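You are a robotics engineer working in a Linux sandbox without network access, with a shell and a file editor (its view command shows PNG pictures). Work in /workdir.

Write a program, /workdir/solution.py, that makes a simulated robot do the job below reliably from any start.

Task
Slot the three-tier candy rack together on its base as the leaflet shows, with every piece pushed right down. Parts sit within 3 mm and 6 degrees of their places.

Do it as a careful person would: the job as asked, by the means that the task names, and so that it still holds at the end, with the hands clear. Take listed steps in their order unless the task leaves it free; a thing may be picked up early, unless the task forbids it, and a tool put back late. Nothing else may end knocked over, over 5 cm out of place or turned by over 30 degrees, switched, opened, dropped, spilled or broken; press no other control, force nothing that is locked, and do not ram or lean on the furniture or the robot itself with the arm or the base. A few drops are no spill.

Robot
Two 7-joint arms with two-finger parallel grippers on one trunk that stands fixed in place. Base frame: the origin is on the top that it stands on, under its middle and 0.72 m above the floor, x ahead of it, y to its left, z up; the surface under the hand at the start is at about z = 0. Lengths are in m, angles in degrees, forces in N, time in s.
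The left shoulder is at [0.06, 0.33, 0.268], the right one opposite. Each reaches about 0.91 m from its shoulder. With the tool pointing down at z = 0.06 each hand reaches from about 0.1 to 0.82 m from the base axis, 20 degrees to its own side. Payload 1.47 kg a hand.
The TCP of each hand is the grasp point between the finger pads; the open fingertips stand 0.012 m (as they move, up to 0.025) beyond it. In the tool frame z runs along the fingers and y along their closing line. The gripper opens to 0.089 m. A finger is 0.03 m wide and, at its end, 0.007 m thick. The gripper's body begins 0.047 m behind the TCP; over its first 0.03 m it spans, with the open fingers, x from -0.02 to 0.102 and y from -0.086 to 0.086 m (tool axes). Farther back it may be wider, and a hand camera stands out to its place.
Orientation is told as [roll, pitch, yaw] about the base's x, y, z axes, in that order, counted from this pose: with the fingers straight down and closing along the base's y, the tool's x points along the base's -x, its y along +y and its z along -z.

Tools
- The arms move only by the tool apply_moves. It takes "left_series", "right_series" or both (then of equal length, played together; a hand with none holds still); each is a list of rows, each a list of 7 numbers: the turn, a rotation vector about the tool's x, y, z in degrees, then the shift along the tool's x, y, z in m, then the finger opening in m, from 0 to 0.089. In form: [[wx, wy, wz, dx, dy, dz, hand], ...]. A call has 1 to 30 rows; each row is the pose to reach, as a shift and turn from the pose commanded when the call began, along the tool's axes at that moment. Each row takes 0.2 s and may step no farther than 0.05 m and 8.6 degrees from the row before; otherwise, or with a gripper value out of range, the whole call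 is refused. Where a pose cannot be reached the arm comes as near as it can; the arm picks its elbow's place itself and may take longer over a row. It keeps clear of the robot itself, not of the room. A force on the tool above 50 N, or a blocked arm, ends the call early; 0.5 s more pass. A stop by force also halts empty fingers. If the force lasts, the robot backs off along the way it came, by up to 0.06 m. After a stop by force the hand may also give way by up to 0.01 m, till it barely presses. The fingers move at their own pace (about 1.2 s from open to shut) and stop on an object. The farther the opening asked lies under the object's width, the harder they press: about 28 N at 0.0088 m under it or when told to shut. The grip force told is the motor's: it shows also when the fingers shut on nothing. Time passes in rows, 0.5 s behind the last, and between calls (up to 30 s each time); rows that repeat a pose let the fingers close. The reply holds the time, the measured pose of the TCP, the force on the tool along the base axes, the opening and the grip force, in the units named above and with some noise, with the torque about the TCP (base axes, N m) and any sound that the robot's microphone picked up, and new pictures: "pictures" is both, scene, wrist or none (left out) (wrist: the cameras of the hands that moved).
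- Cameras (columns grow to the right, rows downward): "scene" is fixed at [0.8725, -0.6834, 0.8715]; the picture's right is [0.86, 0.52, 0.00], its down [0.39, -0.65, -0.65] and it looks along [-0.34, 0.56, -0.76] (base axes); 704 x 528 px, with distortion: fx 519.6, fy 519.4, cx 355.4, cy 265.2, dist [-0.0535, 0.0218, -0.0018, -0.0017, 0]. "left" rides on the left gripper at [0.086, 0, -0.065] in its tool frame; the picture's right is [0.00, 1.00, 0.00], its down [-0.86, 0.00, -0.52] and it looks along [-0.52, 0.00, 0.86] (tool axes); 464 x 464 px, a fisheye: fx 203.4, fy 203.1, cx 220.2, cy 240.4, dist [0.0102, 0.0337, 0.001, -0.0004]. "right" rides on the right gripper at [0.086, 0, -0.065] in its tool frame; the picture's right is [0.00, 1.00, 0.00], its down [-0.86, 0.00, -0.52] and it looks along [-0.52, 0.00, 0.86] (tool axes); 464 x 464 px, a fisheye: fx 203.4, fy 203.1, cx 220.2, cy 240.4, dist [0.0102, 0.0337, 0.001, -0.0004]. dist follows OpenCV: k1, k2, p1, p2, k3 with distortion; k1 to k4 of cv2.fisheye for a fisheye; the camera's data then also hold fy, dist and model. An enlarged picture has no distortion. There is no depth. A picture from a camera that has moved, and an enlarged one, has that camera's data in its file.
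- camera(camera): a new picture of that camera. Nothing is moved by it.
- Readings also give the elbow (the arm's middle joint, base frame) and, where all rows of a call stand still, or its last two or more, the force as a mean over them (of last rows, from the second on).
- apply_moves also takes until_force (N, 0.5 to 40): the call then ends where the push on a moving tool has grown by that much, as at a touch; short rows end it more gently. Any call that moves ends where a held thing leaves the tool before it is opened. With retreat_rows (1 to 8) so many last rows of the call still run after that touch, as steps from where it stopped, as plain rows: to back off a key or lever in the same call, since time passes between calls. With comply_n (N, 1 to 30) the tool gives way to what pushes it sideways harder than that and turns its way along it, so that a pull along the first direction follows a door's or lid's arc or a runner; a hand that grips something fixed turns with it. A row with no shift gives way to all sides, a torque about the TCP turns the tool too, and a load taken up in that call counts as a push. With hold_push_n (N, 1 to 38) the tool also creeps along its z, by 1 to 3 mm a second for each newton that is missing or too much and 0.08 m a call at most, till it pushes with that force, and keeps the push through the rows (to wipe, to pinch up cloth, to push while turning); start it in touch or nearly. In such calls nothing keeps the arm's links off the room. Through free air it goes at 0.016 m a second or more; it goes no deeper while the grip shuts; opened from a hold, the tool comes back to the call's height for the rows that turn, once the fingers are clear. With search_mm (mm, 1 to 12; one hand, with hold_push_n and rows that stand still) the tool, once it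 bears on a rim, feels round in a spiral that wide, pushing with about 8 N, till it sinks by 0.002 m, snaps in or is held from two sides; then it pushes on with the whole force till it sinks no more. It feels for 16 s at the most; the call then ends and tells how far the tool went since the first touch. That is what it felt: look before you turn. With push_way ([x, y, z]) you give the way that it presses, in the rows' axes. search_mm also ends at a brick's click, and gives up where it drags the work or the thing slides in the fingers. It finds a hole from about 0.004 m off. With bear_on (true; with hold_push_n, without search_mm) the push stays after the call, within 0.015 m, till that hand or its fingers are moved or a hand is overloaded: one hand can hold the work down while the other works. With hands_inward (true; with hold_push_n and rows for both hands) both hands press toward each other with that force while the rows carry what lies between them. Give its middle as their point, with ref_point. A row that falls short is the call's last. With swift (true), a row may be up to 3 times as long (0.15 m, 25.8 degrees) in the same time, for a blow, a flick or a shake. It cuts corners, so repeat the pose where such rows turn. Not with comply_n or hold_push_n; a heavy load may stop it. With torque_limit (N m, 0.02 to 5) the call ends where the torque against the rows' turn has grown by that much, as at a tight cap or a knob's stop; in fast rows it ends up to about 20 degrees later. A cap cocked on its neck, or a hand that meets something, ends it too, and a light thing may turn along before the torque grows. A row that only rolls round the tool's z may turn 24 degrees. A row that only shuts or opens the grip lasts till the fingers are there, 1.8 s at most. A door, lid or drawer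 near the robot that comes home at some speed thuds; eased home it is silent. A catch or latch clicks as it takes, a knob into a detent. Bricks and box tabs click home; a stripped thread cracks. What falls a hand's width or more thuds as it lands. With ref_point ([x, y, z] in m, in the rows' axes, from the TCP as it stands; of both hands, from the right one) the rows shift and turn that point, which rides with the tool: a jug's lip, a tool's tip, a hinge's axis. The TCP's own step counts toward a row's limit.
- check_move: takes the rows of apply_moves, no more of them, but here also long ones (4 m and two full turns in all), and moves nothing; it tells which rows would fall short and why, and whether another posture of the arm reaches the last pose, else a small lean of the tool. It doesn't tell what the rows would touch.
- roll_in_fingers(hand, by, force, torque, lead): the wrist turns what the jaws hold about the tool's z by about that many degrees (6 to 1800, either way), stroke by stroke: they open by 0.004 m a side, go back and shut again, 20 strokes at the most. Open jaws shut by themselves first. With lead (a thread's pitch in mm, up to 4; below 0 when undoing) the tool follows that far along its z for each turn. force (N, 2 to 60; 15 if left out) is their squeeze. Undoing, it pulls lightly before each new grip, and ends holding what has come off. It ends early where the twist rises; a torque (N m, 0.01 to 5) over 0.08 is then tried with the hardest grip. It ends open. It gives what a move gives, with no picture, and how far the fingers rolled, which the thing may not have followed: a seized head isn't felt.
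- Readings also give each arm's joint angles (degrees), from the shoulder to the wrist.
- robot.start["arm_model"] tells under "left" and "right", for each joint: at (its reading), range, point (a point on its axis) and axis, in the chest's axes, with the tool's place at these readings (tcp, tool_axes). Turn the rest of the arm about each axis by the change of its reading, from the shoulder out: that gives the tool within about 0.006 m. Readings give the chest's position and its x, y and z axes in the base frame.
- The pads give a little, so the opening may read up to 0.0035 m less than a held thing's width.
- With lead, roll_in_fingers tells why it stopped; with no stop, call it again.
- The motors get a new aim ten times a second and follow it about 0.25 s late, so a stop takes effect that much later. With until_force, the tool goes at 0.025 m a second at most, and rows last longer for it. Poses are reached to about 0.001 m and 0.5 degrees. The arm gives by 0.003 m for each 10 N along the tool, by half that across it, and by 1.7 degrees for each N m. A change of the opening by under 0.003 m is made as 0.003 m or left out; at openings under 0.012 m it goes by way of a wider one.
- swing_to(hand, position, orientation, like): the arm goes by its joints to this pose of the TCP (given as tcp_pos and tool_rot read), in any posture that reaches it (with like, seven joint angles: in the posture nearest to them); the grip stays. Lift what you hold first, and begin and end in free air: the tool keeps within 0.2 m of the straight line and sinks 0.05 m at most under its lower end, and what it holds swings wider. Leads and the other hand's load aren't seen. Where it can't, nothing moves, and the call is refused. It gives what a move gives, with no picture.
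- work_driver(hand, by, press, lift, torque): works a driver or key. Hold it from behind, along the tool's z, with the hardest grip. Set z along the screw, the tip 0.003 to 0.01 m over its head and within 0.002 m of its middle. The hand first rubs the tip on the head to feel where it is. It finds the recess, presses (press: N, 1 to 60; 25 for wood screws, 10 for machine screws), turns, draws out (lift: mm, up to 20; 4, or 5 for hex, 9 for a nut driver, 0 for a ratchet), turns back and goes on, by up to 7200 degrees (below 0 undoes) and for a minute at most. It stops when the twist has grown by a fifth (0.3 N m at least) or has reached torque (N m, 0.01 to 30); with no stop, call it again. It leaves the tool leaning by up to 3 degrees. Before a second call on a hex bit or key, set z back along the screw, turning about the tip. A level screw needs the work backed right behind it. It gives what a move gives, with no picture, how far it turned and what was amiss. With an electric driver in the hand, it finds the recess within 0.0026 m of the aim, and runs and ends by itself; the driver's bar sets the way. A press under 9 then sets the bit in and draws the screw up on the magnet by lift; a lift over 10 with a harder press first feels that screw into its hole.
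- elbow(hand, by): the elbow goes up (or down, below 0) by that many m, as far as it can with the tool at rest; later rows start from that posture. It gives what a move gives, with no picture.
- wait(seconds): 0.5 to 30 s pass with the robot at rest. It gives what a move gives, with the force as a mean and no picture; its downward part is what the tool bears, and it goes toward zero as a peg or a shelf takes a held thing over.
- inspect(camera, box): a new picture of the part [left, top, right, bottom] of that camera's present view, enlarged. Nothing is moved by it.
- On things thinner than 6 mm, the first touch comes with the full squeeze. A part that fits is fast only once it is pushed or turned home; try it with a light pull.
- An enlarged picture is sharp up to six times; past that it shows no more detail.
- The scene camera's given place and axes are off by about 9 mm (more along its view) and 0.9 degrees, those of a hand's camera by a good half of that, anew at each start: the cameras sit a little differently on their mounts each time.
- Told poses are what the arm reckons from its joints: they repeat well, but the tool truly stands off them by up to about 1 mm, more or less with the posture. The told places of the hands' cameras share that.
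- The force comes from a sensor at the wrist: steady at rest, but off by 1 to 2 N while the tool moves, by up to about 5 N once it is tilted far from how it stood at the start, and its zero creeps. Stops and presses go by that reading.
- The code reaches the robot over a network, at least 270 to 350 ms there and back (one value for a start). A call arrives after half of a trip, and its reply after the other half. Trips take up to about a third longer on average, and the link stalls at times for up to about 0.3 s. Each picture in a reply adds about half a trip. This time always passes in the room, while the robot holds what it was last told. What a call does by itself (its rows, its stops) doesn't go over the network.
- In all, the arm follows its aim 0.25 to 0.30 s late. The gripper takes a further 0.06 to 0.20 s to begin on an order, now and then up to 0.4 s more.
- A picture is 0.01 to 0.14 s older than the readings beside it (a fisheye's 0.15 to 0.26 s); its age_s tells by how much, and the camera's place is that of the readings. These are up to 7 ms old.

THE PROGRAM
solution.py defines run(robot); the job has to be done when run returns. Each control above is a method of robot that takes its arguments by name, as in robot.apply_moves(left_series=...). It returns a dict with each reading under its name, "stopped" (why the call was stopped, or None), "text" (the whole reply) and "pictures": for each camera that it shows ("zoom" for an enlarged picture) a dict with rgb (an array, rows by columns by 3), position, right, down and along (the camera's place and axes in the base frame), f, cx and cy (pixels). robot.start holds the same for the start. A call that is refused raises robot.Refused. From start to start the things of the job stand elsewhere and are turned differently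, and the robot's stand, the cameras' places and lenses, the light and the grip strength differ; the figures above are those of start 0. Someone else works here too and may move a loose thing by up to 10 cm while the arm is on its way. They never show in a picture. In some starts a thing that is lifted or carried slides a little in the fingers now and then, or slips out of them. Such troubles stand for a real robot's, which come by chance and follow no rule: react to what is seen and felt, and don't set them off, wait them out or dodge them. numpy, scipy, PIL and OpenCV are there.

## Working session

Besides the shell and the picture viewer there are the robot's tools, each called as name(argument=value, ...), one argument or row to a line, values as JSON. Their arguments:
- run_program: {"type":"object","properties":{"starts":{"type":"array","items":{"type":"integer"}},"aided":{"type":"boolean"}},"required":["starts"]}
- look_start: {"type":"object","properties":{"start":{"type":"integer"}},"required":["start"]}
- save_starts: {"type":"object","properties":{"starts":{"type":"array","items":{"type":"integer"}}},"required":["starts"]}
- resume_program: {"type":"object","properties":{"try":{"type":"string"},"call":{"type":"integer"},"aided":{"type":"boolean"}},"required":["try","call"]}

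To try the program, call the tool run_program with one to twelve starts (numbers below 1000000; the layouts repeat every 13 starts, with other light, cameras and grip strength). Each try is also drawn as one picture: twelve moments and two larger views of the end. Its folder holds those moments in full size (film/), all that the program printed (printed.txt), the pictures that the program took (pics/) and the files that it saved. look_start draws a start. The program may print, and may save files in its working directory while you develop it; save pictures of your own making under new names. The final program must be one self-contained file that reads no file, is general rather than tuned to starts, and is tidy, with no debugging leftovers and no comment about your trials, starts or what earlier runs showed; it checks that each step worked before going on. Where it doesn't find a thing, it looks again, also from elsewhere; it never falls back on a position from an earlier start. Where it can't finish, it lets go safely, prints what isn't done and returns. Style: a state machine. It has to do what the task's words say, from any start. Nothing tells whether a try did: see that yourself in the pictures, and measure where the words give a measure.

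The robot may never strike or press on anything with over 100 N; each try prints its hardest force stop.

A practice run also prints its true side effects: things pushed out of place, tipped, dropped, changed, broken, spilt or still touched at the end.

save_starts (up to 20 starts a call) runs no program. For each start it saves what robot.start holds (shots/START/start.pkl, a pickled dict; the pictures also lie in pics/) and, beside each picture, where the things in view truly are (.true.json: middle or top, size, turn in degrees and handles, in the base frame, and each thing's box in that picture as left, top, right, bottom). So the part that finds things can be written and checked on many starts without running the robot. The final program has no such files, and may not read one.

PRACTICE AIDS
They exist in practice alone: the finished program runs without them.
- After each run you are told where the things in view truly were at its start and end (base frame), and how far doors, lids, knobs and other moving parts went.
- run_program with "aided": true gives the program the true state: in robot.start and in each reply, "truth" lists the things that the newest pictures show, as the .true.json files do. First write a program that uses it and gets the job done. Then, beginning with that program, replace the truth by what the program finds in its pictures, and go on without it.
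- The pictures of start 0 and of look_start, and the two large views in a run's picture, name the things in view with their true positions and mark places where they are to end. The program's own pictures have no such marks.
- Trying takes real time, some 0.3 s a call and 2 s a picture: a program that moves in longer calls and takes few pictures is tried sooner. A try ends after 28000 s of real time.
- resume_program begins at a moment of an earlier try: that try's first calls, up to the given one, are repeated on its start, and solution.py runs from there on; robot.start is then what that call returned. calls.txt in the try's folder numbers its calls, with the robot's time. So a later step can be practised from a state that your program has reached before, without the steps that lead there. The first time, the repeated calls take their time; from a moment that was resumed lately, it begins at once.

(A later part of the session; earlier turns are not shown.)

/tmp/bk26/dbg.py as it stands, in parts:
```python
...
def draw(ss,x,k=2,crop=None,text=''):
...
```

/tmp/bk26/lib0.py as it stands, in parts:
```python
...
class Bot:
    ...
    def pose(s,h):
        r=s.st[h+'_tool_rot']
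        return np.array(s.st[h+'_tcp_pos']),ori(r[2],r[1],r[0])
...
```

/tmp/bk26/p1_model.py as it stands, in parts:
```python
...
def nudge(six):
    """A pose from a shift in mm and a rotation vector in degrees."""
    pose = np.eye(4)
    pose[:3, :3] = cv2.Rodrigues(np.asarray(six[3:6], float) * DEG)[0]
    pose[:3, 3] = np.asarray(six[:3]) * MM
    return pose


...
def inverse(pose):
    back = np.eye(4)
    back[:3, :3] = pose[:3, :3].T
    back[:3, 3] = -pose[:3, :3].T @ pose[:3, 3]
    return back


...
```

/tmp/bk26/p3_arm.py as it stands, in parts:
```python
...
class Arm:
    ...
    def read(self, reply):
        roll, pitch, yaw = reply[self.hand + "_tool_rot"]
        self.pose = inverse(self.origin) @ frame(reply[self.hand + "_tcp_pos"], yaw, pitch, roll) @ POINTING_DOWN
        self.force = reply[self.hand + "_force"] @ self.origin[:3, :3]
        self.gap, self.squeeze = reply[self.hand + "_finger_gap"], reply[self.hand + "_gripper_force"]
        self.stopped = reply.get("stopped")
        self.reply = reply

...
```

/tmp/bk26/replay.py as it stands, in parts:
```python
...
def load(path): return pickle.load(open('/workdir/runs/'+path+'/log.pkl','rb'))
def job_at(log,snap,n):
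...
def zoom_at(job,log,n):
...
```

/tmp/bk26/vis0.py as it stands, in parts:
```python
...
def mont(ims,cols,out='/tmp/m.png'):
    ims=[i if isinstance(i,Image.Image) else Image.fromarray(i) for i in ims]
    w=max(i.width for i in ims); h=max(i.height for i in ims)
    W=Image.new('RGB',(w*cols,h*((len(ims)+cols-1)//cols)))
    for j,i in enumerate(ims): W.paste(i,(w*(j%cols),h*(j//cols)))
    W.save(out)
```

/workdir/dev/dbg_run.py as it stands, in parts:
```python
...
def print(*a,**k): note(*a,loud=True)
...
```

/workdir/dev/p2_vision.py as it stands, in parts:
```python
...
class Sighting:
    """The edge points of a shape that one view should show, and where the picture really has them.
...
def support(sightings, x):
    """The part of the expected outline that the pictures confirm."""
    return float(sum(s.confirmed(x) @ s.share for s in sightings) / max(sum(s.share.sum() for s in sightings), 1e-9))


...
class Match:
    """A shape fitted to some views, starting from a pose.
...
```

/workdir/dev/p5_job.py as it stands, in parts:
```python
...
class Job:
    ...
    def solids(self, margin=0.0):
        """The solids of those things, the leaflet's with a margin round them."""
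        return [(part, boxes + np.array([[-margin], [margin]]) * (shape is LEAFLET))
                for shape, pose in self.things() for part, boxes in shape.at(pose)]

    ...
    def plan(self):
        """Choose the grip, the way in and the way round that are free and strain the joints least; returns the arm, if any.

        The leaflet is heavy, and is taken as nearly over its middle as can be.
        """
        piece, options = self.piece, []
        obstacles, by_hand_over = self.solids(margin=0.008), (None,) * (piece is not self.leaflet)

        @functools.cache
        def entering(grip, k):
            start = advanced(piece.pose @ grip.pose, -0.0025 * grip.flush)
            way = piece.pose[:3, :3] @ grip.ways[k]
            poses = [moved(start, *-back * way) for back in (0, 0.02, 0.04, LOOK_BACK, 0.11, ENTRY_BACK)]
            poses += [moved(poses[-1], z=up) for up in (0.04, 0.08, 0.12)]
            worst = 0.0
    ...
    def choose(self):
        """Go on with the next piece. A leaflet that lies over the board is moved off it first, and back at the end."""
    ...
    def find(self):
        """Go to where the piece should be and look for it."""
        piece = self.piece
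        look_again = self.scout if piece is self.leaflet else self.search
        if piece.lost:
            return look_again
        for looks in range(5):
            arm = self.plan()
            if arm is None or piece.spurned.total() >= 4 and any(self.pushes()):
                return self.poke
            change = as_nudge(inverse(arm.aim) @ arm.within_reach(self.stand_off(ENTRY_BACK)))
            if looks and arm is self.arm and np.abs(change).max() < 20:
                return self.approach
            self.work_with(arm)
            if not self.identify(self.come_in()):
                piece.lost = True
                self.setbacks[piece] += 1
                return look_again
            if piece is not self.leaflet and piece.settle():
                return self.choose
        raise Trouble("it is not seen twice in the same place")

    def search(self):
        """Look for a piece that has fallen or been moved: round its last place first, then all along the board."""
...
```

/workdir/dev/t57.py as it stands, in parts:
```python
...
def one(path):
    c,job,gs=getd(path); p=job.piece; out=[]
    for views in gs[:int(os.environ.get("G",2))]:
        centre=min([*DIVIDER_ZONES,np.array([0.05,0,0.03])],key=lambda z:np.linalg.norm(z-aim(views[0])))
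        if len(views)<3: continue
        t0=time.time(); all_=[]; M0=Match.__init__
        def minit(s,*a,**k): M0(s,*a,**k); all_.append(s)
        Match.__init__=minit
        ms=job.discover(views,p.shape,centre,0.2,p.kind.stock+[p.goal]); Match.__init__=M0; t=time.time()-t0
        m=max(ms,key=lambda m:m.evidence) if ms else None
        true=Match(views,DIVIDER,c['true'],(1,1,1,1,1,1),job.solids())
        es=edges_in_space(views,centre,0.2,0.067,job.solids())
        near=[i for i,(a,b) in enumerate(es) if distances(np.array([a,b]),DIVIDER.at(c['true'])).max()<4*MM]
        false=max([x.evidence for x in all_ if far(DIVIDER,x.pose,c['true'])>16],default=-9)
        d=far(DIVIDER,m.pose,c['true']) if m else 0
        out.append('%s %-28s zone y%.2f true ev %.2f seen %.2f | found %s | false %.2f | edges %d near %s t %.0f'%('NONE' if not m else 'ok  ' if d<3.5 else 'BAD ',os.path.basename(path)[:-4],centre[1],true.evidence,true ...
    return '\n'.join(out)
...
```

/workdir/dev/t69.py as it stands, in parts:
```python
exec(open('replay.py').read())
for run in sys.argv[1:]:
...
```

```bash
cd /workdir/dev; cat > t70.py <<'EOF'
# last-view support of loose recognitions
exec(open('replay.py').read())
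ims=[]
for run in sys.argv[1:]:
    log,states,ms=load(run); seen=set()
    for st in states:
        if st['name'] not in('find','approach','hand_over') or st['piece']==14: continue
        ns=[n for n in range(st['n0'],st['n1']) if log[n][0]=='inspect' and log[n][2]['camera']!='scene']
        if not ns: continue
        n=ns[-1]; job=job_at(log,st,n); p=job.piece; v=zoom_at(job,log,n)
        s=Sighting(v,p.shape,lambda x:inverse(v.pose)@p.pose@nudge(x),job.solids()); x=np.zeros(6); s.choose(x); s.search(1.5); s0=support([s],x)
        m=Match([v],p.shape,p.pose,(1,1,1,1,1,1),job.solids())
        rng=np.random.default_rng(0); rs=[]
        for k in range(6):
            x=np.r_[rng.normal(size=3)*12,rng.normal(size=3)*15]; s.choose(x); s.search(1.5); rs.append(support([s],x))
        nxt=states[states.index(st)+1]['name'] if 0 else ''
        print(run,n,st['name'],p.name,'LOST'*p.lost,'f %d'%v.data['f'],'seen %.2f'%m.seen,'support as is %.2f'%s0,'refit %.2f'%m.support,m.change.round(1).tolist(),'wrong %.2f max %.2f'%(np.mean(rs),max(rs)))
        key=(p.name,st['name'],*(p.pose[:3,3]/0.01).round())
        if s0<0.33 and key not in seen: seen.add(key); ims.append(draw([s],np.zeros(6),1,None,'%s %d'%(run,n)))
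    del log
mont(ims[:12],4)
EOF
python t70.py 028_start120 028_start128 028_start125 028_start126 028_start130 | cut -c1-190
```

```text
028_start120 269 find header  f 340 seen 0.29 support as is 0.78 refit 0.69 [-0.2, -0.1, 0.0, 0.1, -0.5, -0.1] wrong 0.18 max 0.22
028_start120 271 approach header  f 248 seen 0.29 support as is 0.74 refit 0.70 [-0.2, -0.1, -0.4, 0.2, 0.4, -0.1] wrong 0.21 max 0.24
028_start120 349 find divider 1  f 1132 seen 0.34 support as is 0.34 refit 0.45 [0.2, 0.3, -0.0, -0.2, -0.0, 0.1] wrong 0.07 max 0.14
028_start120 351 approach divider 1  f 804 seen 0.37 support as is 0.74 refit 0.91 [-0.2, 0.8, -0.3, 0.0, -0.0, 0.0] wrong 0.07 max 0.16
028_start120 364 hand_over divider 1  f 1084 seen 0.28 support as is 0.80 refit 0.83 [0.2, -0.0, -0.2, -0.0, 0.1, 0.0] wrong 0.21 max 0.32
028_start120 366 approach divider 1  f 822 seen 0.27 support as is 0.81 refit 0.85 [-0.2, -0.0, 0.2, -0.1, 0.1, -0.0] wrong 0.22 max 0.26
028_start120 452 find divider 3 LOST f 1151 seen 0.49 support as is 0.14 refit 0.22 [0.1, 0.3, -0.3, -0.1, -0.3, 0.5] wrong 0.07 max 0.15
028_start120 475 find divider 3 LOST f 1153 seen 0.49 support as is 0.15 refit 0.16 [-0.1, 0.3, -0.0, 0.0, -0.2, 0.7] wrong 0.07 max 0.12
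028_start120 498 find divider 3 LOST f 1153 seen 0.49 support as is 0.22 refit 0.66 [0.3, 0.2, -0.7, -0.1, 0.1, 1.4] wrong 0.06 max 0.09
028_start120 521 find divider 3 LOST f 1165 seen 0.49 support as is 0.16 refit 0.31 [-0.0, 0.6, -0.6, 0.4, 0.7, 1.3] wrong 0.06 max 0.12
028_start120 544 find divider 3 LOST f 1153 seen 0.49 support as is 0.17 refit 0.27 [0.0, 0.7, -0.1, 0.2, -0.4, 1.2] wrong 0.06 max 0.13
028_start120 567 find divider 3 LOST f 1151 seen 0.49 support as is 0.10 refit 0.21 [0.2, 0.1, -0.2, 0.1, -0.4, 0.0] wrong 0.08 max 0.14
028_start120 590 find divider 3 LOST f 1167 seen 0.49 support as is 0.20 refit 0.43 [-0.1, 0.6, -0.7, -0.3, 0.8, 1.3] wrong 0.06 max 0.12
028_start120 613 find divider 3 LOST f 1149 seen 0.49 support as is 0.19 refit 0.41 [-0.1, 0.7, -0.6, 0.3, 1.1, 1.2] wrong 0.06 max 0.12
028_start128 335 find divider 1  f 1081 seen 0.40 support as is 0.56 refit 0.59 [0.3, -0.0, 0.1, -0.1, -0.0, -0.0] wrong 0.16 max 0.23
028_start128 337 approach divider 1  f 789 seen 0.39 support as is 0.14 refit 0.52 [0.3, -0.2, 0.3, 0.4, 0.0, -0.2] wrong 0.14 max 0.19
028_start128 343 find divider 1  f 1081 seen 0.40 support as is 0.36 refit 0.34 [0.0, -0.1, 0.1, -0.1, 0.0, -0.1] wrong 0.14 max 0.18
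028_start128 345 approach divider 1  f 821 seen 0.39 support as is 0.26 refit 0.38 [0.0, 0.2, 0.4, 0.5, -0.1, 0.5] wrong 0.14 max 0.21
028_start128 351 find divider 1 LOST f 913 seen 0.39 support as is 0.34 refit 0.32 [0.0, 0.2, -0.2, 0.4, 0.0, 0.2] wrong 0.16 max 0.24
028_start128 374 find divider 1  f 1050 seen 0.40 support as is 0.88 refit 0.93 [-0.1, -0.0, -0.3, -0.0, -0.0, -0.1] wrong 0.17 max 0.25
028_start128 376 approach divider 1  f 789 seen 0.39 support as is 0.65 refit 0.82 [0.3, -0.1, 1.0, -0.1, 0.1, 0.1] wrong 0.17 max 0.25
028_start125 351 find divider 1  f 1023 seen 0.49 support as is 0.69 refit 0.69 [0.1, 0.1, 0.0, -0.3, 0.0, 0.1] wrong 0.15 max 0.24
028_start125 353 approach divider 1  f 765 seen 0.49 support as is 0.71 refit 0.74 [0.2, 0.2, -0.0, -0.2, -0.1, 0.1] wrong 0.12 max 0.15
028_start125 368 find divider 1  f 1023 seen 0.52 support as is 0.65 refit 0.65 [0.0, -0.0, -0.0, 0.0, -0.0, 0.0] wrong 0.05 max 0.09
028_start125 370 approach divider 1  f 758 seen 0.53 support as is 0.65 refit 0.77 [0.1, 0.8, 0.6, -0.9, 0.1, -0.0] wrong 0.06 max 0.12
028_start125 379 find divider 1  f 1008 seen 0.52 support as is 0.60 refit 0.70 [-0.2, 0.9, 0.3, -0.6, 0.1, -0.0] wrong 0.05 max 0.10
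028_start125 381 approach divider 1  f 726 seen 0.52 support as is 0.38 refit 0.69 [0.4, 0.8, 0.4, -0.6, 0.2, -0.3] wrong 0.07 max 0.11
028_start125 392 hand_over divider 1  f 1063 seen 0.37 support as is 0.60 refit 0.68 [-0.2, 0.0, -0.3, 0.1, -0.1, -0.1] wrong 0.25 max 0.30
028_start125 394 approach divider 1  f 813 seen 0.36 support as is 0.65 refit 0.75 [-0.7, 0.2, -0.2, 0.6, -0.4, -0.2] wrong 0.23 max 0.25
028_start125 504 find divider 4  f 1052 seen 0.51 support as is 0.47 refit 0.65 [-0.6, -0.2, -0.1, -0.2, -0.1, 0.1] wrong 0.09 max 0.13
028_start125 506 approach divider 4  f 794 seen 0.51 support as is 0.33 refit 0.37 [-0.0, 0.2, 0.1, -0.3, 0.1, 0.7] wrong 0.07 max 0.13
028_start125 515 find divider 4  f 1158 seen 0.46 support as is 0.55 refit 0.63 [0.2, -0.5, -0.0, -0.3, -0.0, -0.3] wrong 0.06 max 0.11
028_start125 517 approach divider 4  f 822 seen 0.51 support as is 0.62 refit 0.62 [0.1, 0.4, 0.1, 0.4, 0.1, -0.1] wrong 0.07 max 0.14
028_start125 528 hand_over divider 4  f 1072 seen 0.37 support as is 0.34 refit 0.37 [0.2, 0.1, 0.1, 0.4, 0.0, 0.0] wrong 0.18 max 0.24
028_start125 530 approach divider 4  f 805 seen 0.35 support as is 0.21 refit 0.22 [0.0, -0.2, -0.0, -0.5, -0.0, -0.4] wrong 0.19 max 0.25
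028_start125 539 hand_over divider 4  f 1075 seen 0.35 support as is 0.32 refit 0.30 [-0.0, -0.0, -0.1, 0.0, 0.0, 0.0] wrong 0.16 max 0.27
028_start125 541 approach divider 4  f 824 seen 0.33 support as is 0.22 refit 0.19 [-0.2, 0.1, -0.2, 0.3, 0.0, -0.2] wrong 0.18 max 0.25
028_start125 550 hand_over divider 4  f 1077 seen 0.32 support as is 0.53 refit 0.53 [0.0, -0.2, -0.2, -0.4, 0.0, 0.0] wrong 0.20 max 0.35
028_start125 552 approach divider 4  f 824 seen 0.32 support as is 0.52 refit 0.54 [0.4, -0.1, 0.3, -0.1, 0.1, -0.0] wrong 0.16 max 0.19
028_start125 633 find divider 5  f 1023 seen 0.51 support as is 0.44 refit 0.71 [0.6, -1.4, 0.5, -0.6, 0.1, 0.2] wrong 0.09 max 0.12
028_start125 635 approach divider 5  f 758 seen 0.51 support as is 0.65 refit 0.77 [0.2, -1.2, 0.6, -0.8, 0.0, -0.1] wrong 0.09 max 0.13
028_start125 646 hand_over divider 5  f 1063 seen 0.35 support as is 0.67 refit 0.70 [-0.6, -0.1, 0.0, -0.1, -0.1, -0.0] wrong 0.17 max 0.23
028_start125 648 approach divider 5  f 805 seen 0.33 support as is 0.55 refit 0.61 [-0.1, -0.2, -0.2, -0.4, -0.1, -0.0] wrong 0.23 max 0.36
028_start126 128 find right side  f 343 seen 0.33 support as is 0.94 refit 0.96 [0.3, 0.3, -0.3, 0.1, -0.1, -0.0] wrong 0.27 max 0.31
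028_start126 130 approach right side  f 248 seen 0.29 support as is 0.91 refit 0.92 [-0.2, -0.1, -0.2, 0.0, 0.0, -0.1] wrong 0.23 max 0.28
028_start126 255 find lip 1  f 357 seen 0.32 support as is 0.54 refit 0.80 [-0.2, -0.1, -0.3, 0.2, -0.2, -0.1] wrong 0.20 max 0.28
028_start126 257 approach lip 1  f 262 seen 0.31 support as is 0.70 refit 0.84 [-0.1, -0.1, -0.1, 0.1, -0.2, -0.2] wrong 0.24 max 0.35
028_start126 365 find header  f 334 seen 0.48 support as is 0.67 refit 0.82 [-0.5, 0.1, 0.5, 0.1, -0.0, -0.2] wrong 0.19 max 0.23
028_start126 367 approach header  f 162 seen 0.46 support as is 0.73 refit 0.74 [0.3, 0.3, 0.2, 0.2, -0.1, 0.1] wrong 0.21 max 0.37
028_start126 380 hand_over header  f 342 seen 0.29 support as is 0.81 refit 0.68 [-0.0, 0.0, -0.0, -0.0, -0.0, 0.0] wrong 0.39 max 0.42
028_start126 382 approach header  f 251 seen 0.29 support as is 0.88 refit 0.84 [0.1, 0.0, -0.2, 0.0, 0.0, -0.0] wrong 0.37 max 0.40
028_start126 560 find divider 4  f 1060 seen 0.40 support as is 0.60 refit 0.60 [-0.0, -0.1, 0.0, -0.2, 0.0, -0.0] wrong 0.11 max 0.20
028_start126 562 approach divider 4  f 803 seen 0.39 support as is 0.49 refit 0.78 [-0.0, 0.2, 2.3, -0.0, -0.3, 0.2] wrong 0.12 max 0.18
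028_start126 615 find divider 5  f 1069 seen 0.42 support as is 0.36 refit 0.63 [0.2, 0.1, 0.4, 0.1, -0.0, 0.4] wrong 0.05 max 0.19
028_start126 617 approach divider 5  f 803 seen 0.37 support as is 0.46 refit 0.61 [0.2, -0.5, 0.0, 0.1, 0.1, -0.4] wrong 0.04 max 0.16
028_start126 631 find divider 5  f 1059 seen 0.52 support as is 0.78 refit 0.78 [0.0, -0.0, 0.0, 0.0, -0.0, -0.0] wrong 0.02 max 0.10
028_start126 633 approach divider 5  f 793 seen 0.53 support as is 0.52 refit 0.63 [-0.1, 0.7, -0.5, -0.5, 0.2, 0.3] wrong 0.05 max 0.12
028_start126 666 find divider 5  f 1050 seen 0.51 support as is 0.64 refit 0.78 [-0.0, 0.8, 0.4, -0.3, 0.0, -0.1] wrong 0.10 max 0.18
028_start126 668 approach divider 5  f 789 seen 0.52 support as is 0.76 refit 0.80 [-0.1, -0.1, -0.1, -0.1, -0.1, 0.0] wrong 0.14 max 0.38
028_start126 677 find divider 5  f 1179 seen 0.51 support as is 0.65 refit 0.79 [0.0, 0.2, 0.2, -0.2, 0.0, 0.1] wrong 0.07 max 0.10
028_start126 679 approach divider 5  f 871 seen 0.51 support as is 0.76 refit 0.80 [0.1, -0.6, -0.1, -0.1, 0.0, -0.1] wrong 0.13 max 0.36
028_start126 707 find divider 5  f 1060 seen 0.51 support as is 0.75 refit 0.77 [-0.0, -0.6, 0.2, -0.2, 0.1, 0.2] wrong 0.05 max 0.09
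028_start126 709 approach divider 5  f 794 seen 0.52 support as is 0.41 refit 0.69 [-0.0, -0.1, 0.2, -1.5, 0.1, 0.1] wrong 0.07 max 0.10
028_start126 720 hand_over divider 5  f 1083 seen 0.35 support as is 0.85 refit 0.91 [-0.2, -0.1, 0.8, -0.2, -0.1, 0.1] wrong 0.20 max 0.28
028_start126 722 approach divider 5  f 822 seen 0.34 support as is 0.85 refit 0.90 [-0.2, -0.2, 0.1, -0.4, -0.0, 0.0] wrong 0.25 max 0.34
028_start130 332 find divider 1  f 1094 seen 0.40 support as is 0.55 refit 0.60 [-0.0, 0.0, 0.3, 0.0, 0.0, -0.1] wrong 0.11 max 0.15
028_start130 334 approach divider 1  f 837 seen 0.39 support as is 0.68 refit 0.58 [-0.2, 0.0, 0.7, 0.0, -0.1, -0.0] wrong 0.09 max 0.16
028_start130 419 find divider 3  f 1094 seen 0.40 support as is 0.87 refit 0.86 [0.1, -0.0, 0.5, -0.1, -0.1, -0.0] wrong 0.16 max 0.24
028_start130 421 approach divider 3  f 837 seen 0.39 support as is 0.58 refit 0.64 [0.2, 0.0, 1.0, 0.1, 0.3, 0.0] wrong 0.12 max 0.20
028_start130 487 find divider 4  f 1080 seen 0.53 support as is 0.46 refit 0.62 [-0.7, -0.2, -0.0, -0.0, 0.2, -0.6] wrong 0.12 max 0.15
028_start130 489 approach divider 4  f 821 seen 0.54 support as is 0.66 refit 0.68 [0.0, -0.4, -0.0, -0.6, -0.1, 0.5] wrong 0.09 max 0.15
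028_start130 500 hand_over divider 4  f 1094 seen 0.34 support as is 0.59 refit 0.61 [-0.2, -0.1, 0.0, -0.2, -0.0, -0.0] wrong 0.21 max 0.28
028_start130 502 approach divider 4  f 836 seen 0.33 support as is 0.66 refit 0.75 [-0.7, 0.1, 0.0, 0.4, -0.2, 0.0] wrong 0.18 max 0.23
028_start130 565 find divider 5  f 1106 seen 0.39 support as is 0.61 refit 0.69 [0.0, -0.0, -0.3, 0.0, 0.1, -0.1] wrong 0.08 max 0.11
028_start130 567 approach divider 5  f 853 seen 0.38 support as is 0.55 refit 0.66 [0.3, -0.0, 0.1, 0.1, 0.2, -0.1] wrong 0.09 max 0.18
```

```bash
cd /workdir; ls; ls dev; wc -l dev/p*.py; cat dev/build.sh; free -m; nproc
```

```text
dev
mont.py
pics
runs
shots
solution.py
start0
build.sh
cal8.pkl
cases
dbg.py
dbg_run.py
dcases
e1.py
e2.py
e3.py
e4.py
e5.py
e6.py
e7.py
ed.py
kin0.py
leaf_true.pkl
lib0.py
lib1.py
mkcases.py
mkd.py
old
p1_model.py
p2_vision.py
p3_arm.py
p4_kit.py
p5_job.py
replay.py
t1.py
t10.py
t11.py
t12.py
t13.py
t14.py
t15.py
t16.py
t17.py
t18.py
t2.py
t20.py
t21.py
t22.py
t23.py
t24.py
t25.py
t26.py
t27.py
t28.py
t29.py
t3.py
t30.py
t31.py
t32.py
t33.py
t34.py
t35.py
t36.py
t37.py
t38.py
t39.py
t4.py
t40.py
t41.py
t42.py
t43.py
t44.py
t45.py
t45old.py
t46.py
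t47.py
t48.py
t49.py
t5.py
t50.py
t51.py
t52.py
t53.py
t54.py
t55.py
t56.py
t57.py
t58.py
t59.py
t6.py
t60.py
t61.py
t62.py
t63.py
t64.py
t65.py
t66.py
t67.py
t68.py
t69.py
t7.py
t70.py
t8.py
t9.py
v18
v22
v24
v27
vis0.py
x1.py
x2.py
x3.py
x4.py
x5.py
x6.py
y1.py
y2.py
y3.py
   370 dev/p1_model.py
   513 dev/p2_vision.py
   244 dev/p3_arm.py
   164 dev/p4_kit.py
   786 dev/p5_job.py
  2077 total
#!/bin/bash
cd /workdir/dev
P="p1_model.py p2_vision.py p3_arm.py p4_kit.py p5_job.py"
if [ "$1" = final ]; then cat $P > ../solution.py; else cat $P dbg_run.py $1 > ../solution.py; fi
python -c "import ast;ast.parse(open('/workdir/solution.py').read())" && wc -l ../solution.py
               total        used        free      shared  buff/cache   available
Mem:            3984         402        2055          13        1784        3582
Swap:              0           0           0
2
```

```bash
cd /workdir/dev; cat p1_model.py
```

```text
"""Slot the three-tier candy rack together on its base.

Every piece is found with the wrist cameras by fitting its outline to the picture, gripped, measured
again in the hand over its place, lowered with a compliant, force-limited push and checked afterwards.

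Jig frame: origin in the middle of the base's top, x towards the rack's front, y to the left, z up.
"""
import collections
import contextlib
import functools
import itertools

import cv2
import numpy as np
from scipy.spatial import cKDTree
from scipy.spatial.transform import Rotation

MM = 1e-3
DEG = np.pi / 180
EX, EY, EZ = np.eye(3)


# ---------------------------------------------------------------- poses

def frame(position=(0, 0, 0), yaw=0.0, pitch=0.0, roll=0.0):
    """A 4 x 4 pose from a position and angles in degrees."""
    pose = np.eye(4)
    pose[:3, :3] = Rotation.from_euler("xyz", [roll, pitch, yaw], degrees=True).as_matrix()
    pose[:3, 3] = position
    return pose


def nudge(six):
    """A pose from a shift in mm and a rotation vector in degrees."""
    pose = np.eye(4)
    pose[:3, :3] = cv2.Rodrigues(np.asarray(six[3:6], float) * DEG)[0]
    pose[:3, 3] = np.asarray(six[:3]) * MM
    return pose


def as_nudge(pose):
    return np.r_[pose[:3, 3] / MM, Rotation.from_matrix(pose[:3, :3]).as_rotvec(degrees=True)]


def inverse(pose):
    back = np.eye(4)
    back[:3, :3] = pose[:3, :3].T
    back[:3, 3] = -pose[:3, :3].T @ pose[:3, 3]
    return back


def carry(pose, points):
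    return np.asarray(points) @ pose[:3, :3].T + pose[:3, 3]


def moved(pose, x=0.0, y=0.0, z=0.0):
    """The pose shifted along the axes of the frame that it is given in."""
    return frame((x, y, z)) @ pose


def at_height(pose, height):
    return moved(pose, z=height - pose[2, 3])


def heading(pose):
    return np.degrees(np.arctan2(pose[1, 0], pose[0, 0]))


def wrap(angle):
    return (angle + 180) % 360 - 180


def unit(vector):
    return np.asarray(vector, float) / np.linalg.norm(vector)


def pointing(position, z_axis, x_hint):
    """The pose with this z axis whose x axis comes nearest to the hint."""
    pose, y_axis = frame(position), unit(np.cross(z_axis, x_hint))
    pose[:3, :3] = np.transpose([np.cross(y_axis, unit(z_axis)), y_axis, unit(z_axis)])
    return pose


def between(a, b, part):
    """The pose that lies this part of the way from a to b, with the origin on the straight line."""
    return a @ nudge(part * as_nudge(inverse(a) @ b))


def advanced(pose, distance):
    """The pose shifted along its own z axis."""
    return moved(pose, *pose[:3, 2] * distance)


def spot(x, y, z, yaw=0.0):
    """A level pose from millimetres."""
    return frame(np.array([x, y, z]) * MM, yaw)


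POINTING_DOWN = frame(pitch=180)
HALF_TURN = frame(yaw=180)
CAMERA_MOUNT = frame((0.086, 0, -0.065), yaw=90, roll=-31.15)


def tool(position, yaw, pitch=0.0):
    """The pose of a tool that points down, in the angles that the robot tells."""
    return frame(position, yaw, pitch) @ POINTING_DOWN


# ---------------------------------------------------------------- solids: lists of (pose, boxes)

def boxes_of(*extents):
    """Boxes as lowest and highest corners, from their ranges in x, y and z in mm."""
    return np.sort(np.array(extents, float), axis=2).transpose(0, 2, 1) * MM


def corners_of(solids):
    picks = np.array(list(itertools.product((0, 1), repeat=3)))
    return np.vstack([carry(pose, boxes[:, picks, [0, 1, 2]].reshape(-1, 3)) for pose, boxes in solids])


def clearance(solids, others):
    """A lower bound of the distance between two lists of solids; negative where they overlap."""
    def unpack(group):
        return (np.vstack([carry(pose, boxes.mean(1)) for pose, boxes in group]),
                np.vstack([(boxes[:, 1] - boxes[:, 0])[:, :, None] / 2 * pose[:3, :3].T for pose, boxes in group]))

    if not others:
        return np.inf
    (middle_a, a), (middle_b, b) = unpack(solids), unpack(others)
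    a, b = np.broadcast_arrays(a[:, None], b[None])
    halves = np.concatenate([a, b], 2)
    axes = np.concatenate([halves, np.cross(a[:, :, :, None], b[:, :, None]).reshape(*a.shape[:2], 9, 3) + 1e-12], 2)
    axes /= np.linalg.norm(axes, axis=3, keepdims=True)
    apart = np.abs(np.einsum("abki,abi->abk", axes, middle_b[None] - middle_a[:, None]))
    return float((apart - np.abs(axes @ halves.swapaxes(2, 3)).sum(3)).max(2).min())


def distances(points, solids):
    """How far each point is from the nearest of the solids."""
    gaps = [np.abs(carry(inverse(pose), points) - boxes.mean(1)[:, None]) - np.diff(boxes, axis=1) / 2 for pose, boxes in solids]
    return np.linalg.norm(np.maximum(np.vstack(gaps), 0), axis=2).min(0)


def fingertip(gap):
    """How far the fingertips stand beyond the TCP at this opening."""
    return 0.0245 - 0.013 * ((gap - 0.017) / 0.072) ** 2


def hand_solids(pose, gap):
    """The camera (first), the gripper's body, the wrist and the fingers."""
    half, tip = gap / 2 / MM, fingertip(gap) / MM
    extents = [((74, 110), (-14, 14), (-101, -66)), ((36, 80), (-6, 6), (-128, -92)),
               ((-23, 29), (-51, 51), (-85, -47)), ((-33, 36), (-51, 51), (-160, -85)),
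               ((-56, -33), (-17, 17), (-122, -81)), ((-40, 40), (-40, 40), (-295, -160))]
    for x, inner, outer, back, front in ((16, half, half + 7.7, tip - 41, tip), (8.5, half, half + 14, tip - 41, tip - 8),
                                         (14, half, half + 18, -50, tip - 41), (6.5, half, half + 33, -60, tip - 49),
                                         (6.5, half, 54 + 0.76 * half, -90, tip - 61)):
        extents += [((-x, x), (sign * inner, sign * outer), (back, front)) for sign in (1, -1)]
    return [(pose, boxes_of(*extents))]


# ---------------------------------------------------------------- shapes (mm)

class Shape:
    """Points along the visible edges of a thing, and boxes that fill it; `flips` leave it looking much the same."""

    def __init__(self, name, *flips):
        self.name, self.flips = name, [np.eye(4), *flips]
        self.rows, self.lines, self.extents, self.slanted = [], [], [], []
        self.printed = np.zeros((0, 3))

    def edge(self, start, end, normal_a, normal_b, dark_side=(0, 0, 0), spacing=3.0):
        """A straight edge between two faces with these normals."""
        start, end = np.array(start, float), np.array(end, float)
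        length = np.linalg.norm(end - start)
        margin = min(1.5, 0.3 * length)
        count = int(round((length - 2 * margin) / spacing)) + 1
        way = (end - start) / length
        self.lines.append((length * MM, start * MM, end * MM))
        for s in np.linspace(margin, length - margin, count) if count > 1 else [length / 2]:
            self.rows.append([(start + s * way) * MM, way, unit(normal_a), unit(normal_b), dark_side])

    def box(self, x, y, z):
        self.extents.append((x, y, z))

    def rim(self, middle, length, width, slot=False):
        """The edges of a level rectangle: the top of a block, or the mouth of a dark slot."""
        for out, along, a, b in ((EX, EY, length, width), (-EX, EY, length, width),
                                 (EY, EX, width, length), (-EY, EX, width, length)):
            self.edge(middle + (out * a - along * b) / 2, middle + (out * a + along * b) / 2, EZ,
                      -out if slot else out, -out * slot, 1.5 if slot else 4.0)

    def block(self, x, y, z):
        self.rim(np.array([np.mean(x), np.mean(y), max(z)]), np.ptp(x), np.ptp(y))
        self.box(x, y, z)

    def plate(self, outline, thickness, spacing=3.0):
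        """An upright board from its outline in x and z, counter-clockwise; None skips a stretch."""
        corners = [None if c is None else np.array([c[0], 0.0, c[1]]) for c in outline]
        half = EY * thickness / 2
        for before, a, b in zip(corners[-1:] + corners, corners, corners[1:] + corners[:1]):
            if a is None or b is None:
                continue
            out = np.cross(EY, unit(b - a))
            if before is not None and np.cross(EY, a - before) @ (b - a) < 0:
                self.edge(a - half, a + half, np.cross(EY, a - before), out, spacing=0.8)
            for sign in (1, -1):
                self.edge(a + sign * half, b + sign * half, sign * EY, out, spacing=spacing)

    def tab(self, x, width, thickness, root, tip, chamfer=(2.0, 3.8)):
        """A tongue with a chamfered end."""
        up = EZ * np.sign(tip - root)
        neck = tip - chamfer[1] * up[2]
        for out, along, a, b in ((EX, EY, width, thickness), (-EX, EY, width, thickness),
                                 (EY, EX, thickness, width), (-EY, EX, thickness, width)):
            slope = out * chamfer[1] + up * chamfer[0]
            low = np.array([x, 0, neck]) + out * a / 2
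            high = np.array([x, 0, tip]) + out * (a / 2 - chamfer[0])
            self.edge(low - along * b / 2, low + along * b / 2, out, slope, spacing=2.0)
            self.edge(high - along * (b / 2 - chamfer[0]), high + along * (b / 2 - chamfer[0]), up, slope, spacing=2.0)
        for sx, sy in itertools.product((1, -1), repeat=2):
            corner = np.array([x + sx * width / 2, sy * thickness / 2, 0])
            self.edge(corner + EZ * root, corner + EZ * neck, sx * EX, sy * EY, spacing=2.0)
        self.box((x - width / 2, x + width / 2), (-thickness / 2, thickness / 2), (root, neck))

    def done(self):
        self.points, self.ways, self.normal_a, self.normal_b, self.dark = np.array(self.rows, float).transpose(1, 0, 2)
        self.rounded = np.sum(self.normal_a * self.normal_b, 1) > 0.95
        self.lines = sorted(self.lines, key=lambda line: -line[0])
        self.lines = [line for line in self.lines[:12] if line[0] > 0.15 * self.lines[0][0]]
        self.middle = (self.points.min(0) + self.points.max(0)) / 2
        self.radius = np.linalg.norm(self.points - self.middle, axis=1).max()
        self.parts = [(np.eye(4), boxes_of(*self.extents))] + self.slanted
        return self

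    def at(self, pose):
        """The solids of this shape at a pose."""
        return [(pose @ part, boxes) for part, boxes in self.parts]


TABLE_Z = -29.0
BOARD_Z = -15.0
BOARD_X = 165.0
SIDE_Y = 100.0
FEET_X = (-50.0, 65.0)
FOOT_DEPTH = 14.0
TIER_X = (62.0, 0.0, -62.0)
TIER_Z = (50.0, 75.0, 100.0)
TAB_HEIGHT = 24.0
SHELF_THICKNESS = 9.0
NOTCH_X = (93.0, 31.0, -31.0, -93.0)
NOTCH_Z = (12.4, 37.4, 62.4, 87.4)
NOTCH_DEPTH = 12.0
LIP_HEIGHT = 75.0
HEADER_HEIGHT = 112.0
LANE_Y = 33.3
DIVIDER_TAB = 8.0
HOLDER_Y = (208.0, 254.0, 300.0, 346.0, 392.0)
LEAFLET_THICKNESS = 3.0


def jig_shape():
    """The board with its comb, rails, divider holder and fences, on the table."""
    shape = Shape("jig")
    shape.block((-BOARD_X, BOARD_X), (-440, 440), (TABLE_Z, BOARD_Z))
    shape.block((-156, -104), (185, 415), (BOARD_Z, -5))
    for y in HOLDER_Y:
        shape.rim(np.array([-130, y, -5]), 24.6, 6.6, slot=True)
    for sign in (1, -1):
        shape.block((-147, 147), (-300 + 21 * sign, -300 + 39 * sign), (BOARD_Z, 17))
        shape.block((-78, 150), (300 + 69 * sign, 300 + 81 * sign), (BOARD_Z, -5))
        shape.block((111 * sign, 119 * sign), (-85, 85), (BOARD_Z, -4))
        shape.block((-65, 65), (126 * sign, 134 * sign), (BOARD_Z, -4))
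    shape.box((-900, 900), (-900, 900), (TABLE_Z - 500, TABLE_Z))
    return shape.done()


def base_shape(outline):
    shape = Shape("base")
    (shape.block if outline else shape.box)((-110, 110), (-125, 125), (BOARD_Z, 0))
    for x, y in itertools.product(FEET_X, (-SIDE_Y, SIDE_Y)):
        shape.rim(np.array([x, y, 0]), 30.6, 9.6, slot=True)
    return shape.done()


def shelf_shape(name, lanes):
    shape = Shape(name)
    shape.block((-120, 120), (-27.5, 27.5), (-SHELF_THICKNESS, 0))
    for sign in (1, -1):
        shape.rim(EX * sign * (SIDE_Y + 0.2), 10, 30.6, slot=True)
    for x in lanes:
        shape.rim(EX * x, 6.6, 24.6, slot=True)
    return shape.done()


def side_shape():
    shape = Shape("side")
    outline = [(108, 0), (108, 24.6), (98.3, 24.6), (96.3, 21.1), (96.3, NOTCH_Z[0]), (89.7, NOTCH_Z[0])]
    for x, z, notch in zip(TIER_X, TIER_Z, NOTCH_Z[1:]):
        outline += [(x + 27.7, z - 3.5), (x + 25.7, z), (x + 15, z), None, (x - 15, z), (x - 25.7, z),
                    (x - 27.7, z - 3.5), (x - 27.7, notch), (x - 34.3, notch)]
        shape.box((x - 27.7, x + 27.7), (-4.5, 4.5), (0, z - 1))
        shape.box((x - 34.3, x - 27.7), (-4.5, 4.5), (0, notch))
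        shape.tab(x, 30, 9, z, z + TAB_HEIGHT)
    outline += [(-96.3, 108.5), (-98.3, 112), (-108, 112), (-108, 0)]
    for x in FEET_X:
        outline += [(x - 15, 0), None, (x + 15, 0)]
        shape.tab(x, 30, 9, 0, -FOOT_DEPTH - 0.3)
    shape.plate(outline, 9)
    shape.box((96.3, 108), (-4.5, 4.5), (0, 23))
    shape.box((89.7, 96.3), (-4.5, 4.5), (0, NOTCH_Z[0]))
    shape.box((-108, -96.3), (-4.5, 4.5), (0, 111))
    return shape.done()


def rounded_top(half_length, height, radius):
    arc = [(half_length - radius + radius * np.cos(a), height - radius + radius * np.sin(a))
           for a in np.linspace(0, np.pi / 2, 7)]
    return arc + [(-x, z) for x, z in arc[::-1]]


def panel_shape(name, height):
    shape = Shape(name, frame(height * MM * EZ, roll=180))
    outline = [(120, 0)] + rounded_top(120, height - 0.1, 8.8) + [(-120, 0)]
    for x in (-SIDE_Y, SIDE_Y):
        outline += [(x - 7, 0), (x - 5, 2.3), (x - 5, NOTCH_DEPTH), (x + 5, NOTCH_DEPTH), (x + 5, 2.3), (x + 7, 0)]
    shape.plate(outline, 5.7)
    shape.box((-120, 120), (-2.9, 2.9), (NOTCH_DEPTH, height - 7))
    shape.box((-113, 113), (-2.9, 2.9), (NOTCH_DEPTH, height))
    shape.box((-94, 94), (-2.9, 2.9), (0, NOTCH_DEPTH))
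    return shape.done()


def divider_shape():
    shape = Shape("divider", frame(26.3 * MM * EZ, roll=180))
    shape.plate([(26, 0.3)] + rounded_top(26, 26, 8) + [(-26, 0.3), (-12, 0.3), None, (12, 0.3)], 5.7, spacing=1.5)
    shape.tab(0, 24, 5.7, 0, -DIVIDER_TAB, (1.5, 2.3))
    shape.box((-26, 26), (-2.9, 2.9), (0.3, 20))
    shape.box((-20, 20), (-2.9, 2.9), (0.3, 26))
    return shape.done()


def leaflet_shape():
    """The leaflet's card stand, from the middle of its printed face: a foot slopes back from its lower edge."""
    shape = Shape("leaflet", HALF_TURN, POINTING_DOWN, HALF_TURN @ POINTING_DOWN)
    shape.plate([(210, -152.5), (210, 152.5), (-210, 152.5), (-210, -152.5)], LEAFLET_THICKNESS, spacing=8)
    shape.box((-210, 210), (-LEAFLET_THICKNESS / 2, LEAFLET_THICKNESS / 2), (-152.5, 152.5))
    shape.printed = np.array([*itertools.product(range(-204, 205, 8), [-LEAFLET_THICKNESS / 2], range(-144, 145, 8))]) * MM
    fold, foot = -152.5 * EZ, frame(-152.5 * MM * EZ, roll=29.7)
    back, normal = foot[:3, 1], foot[:3, 2]
    shape.slanted.append((foot, boxes_of(((-209, 209), (3, 192), (-1, 1)))))
    shape.edge(fold + 193 * back - 210 * EX, fold + 193 * back + 210 * EX, normal, -normal, spacing=8)
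    for side in (1, -1):
        shape.edge(fold + side * 210 * EX, fold + side * 210 * EX + 193 * back, normal, -normal, spacing=8)
        shape.edge(fold + side * 126 * EX + 234 * EZ, fold + side * 126 * EX + 184 * back, EX, -EX, spacing=8)
        for z in range(-130, 80, 20):
            shape.box((side * 125, side * 127), (0, np.interp(z, (-143, -61, 72), (0, 150, 0))), (z - 10, z + 10))
    return shape.done()


JIG = jig_shape()
BASE = base_shape(outline=True)
BASE_SLOTS = base_shape(outline=False)
SIDE = side_shape()
SHELF = shelf_shape("two-slot shelf", (-LANE_Y, LANE_Y))
TOP_SHELF = shelf_shape("one-slot shelf", (0,))
LIP = panel_shape("lip", LIP_HEIGHT)
HEADER = panel_shape("header", HEADER_HEIGHT)
DIVIDER = divider_shape()
LEAFLET = leaflet_shape()
```

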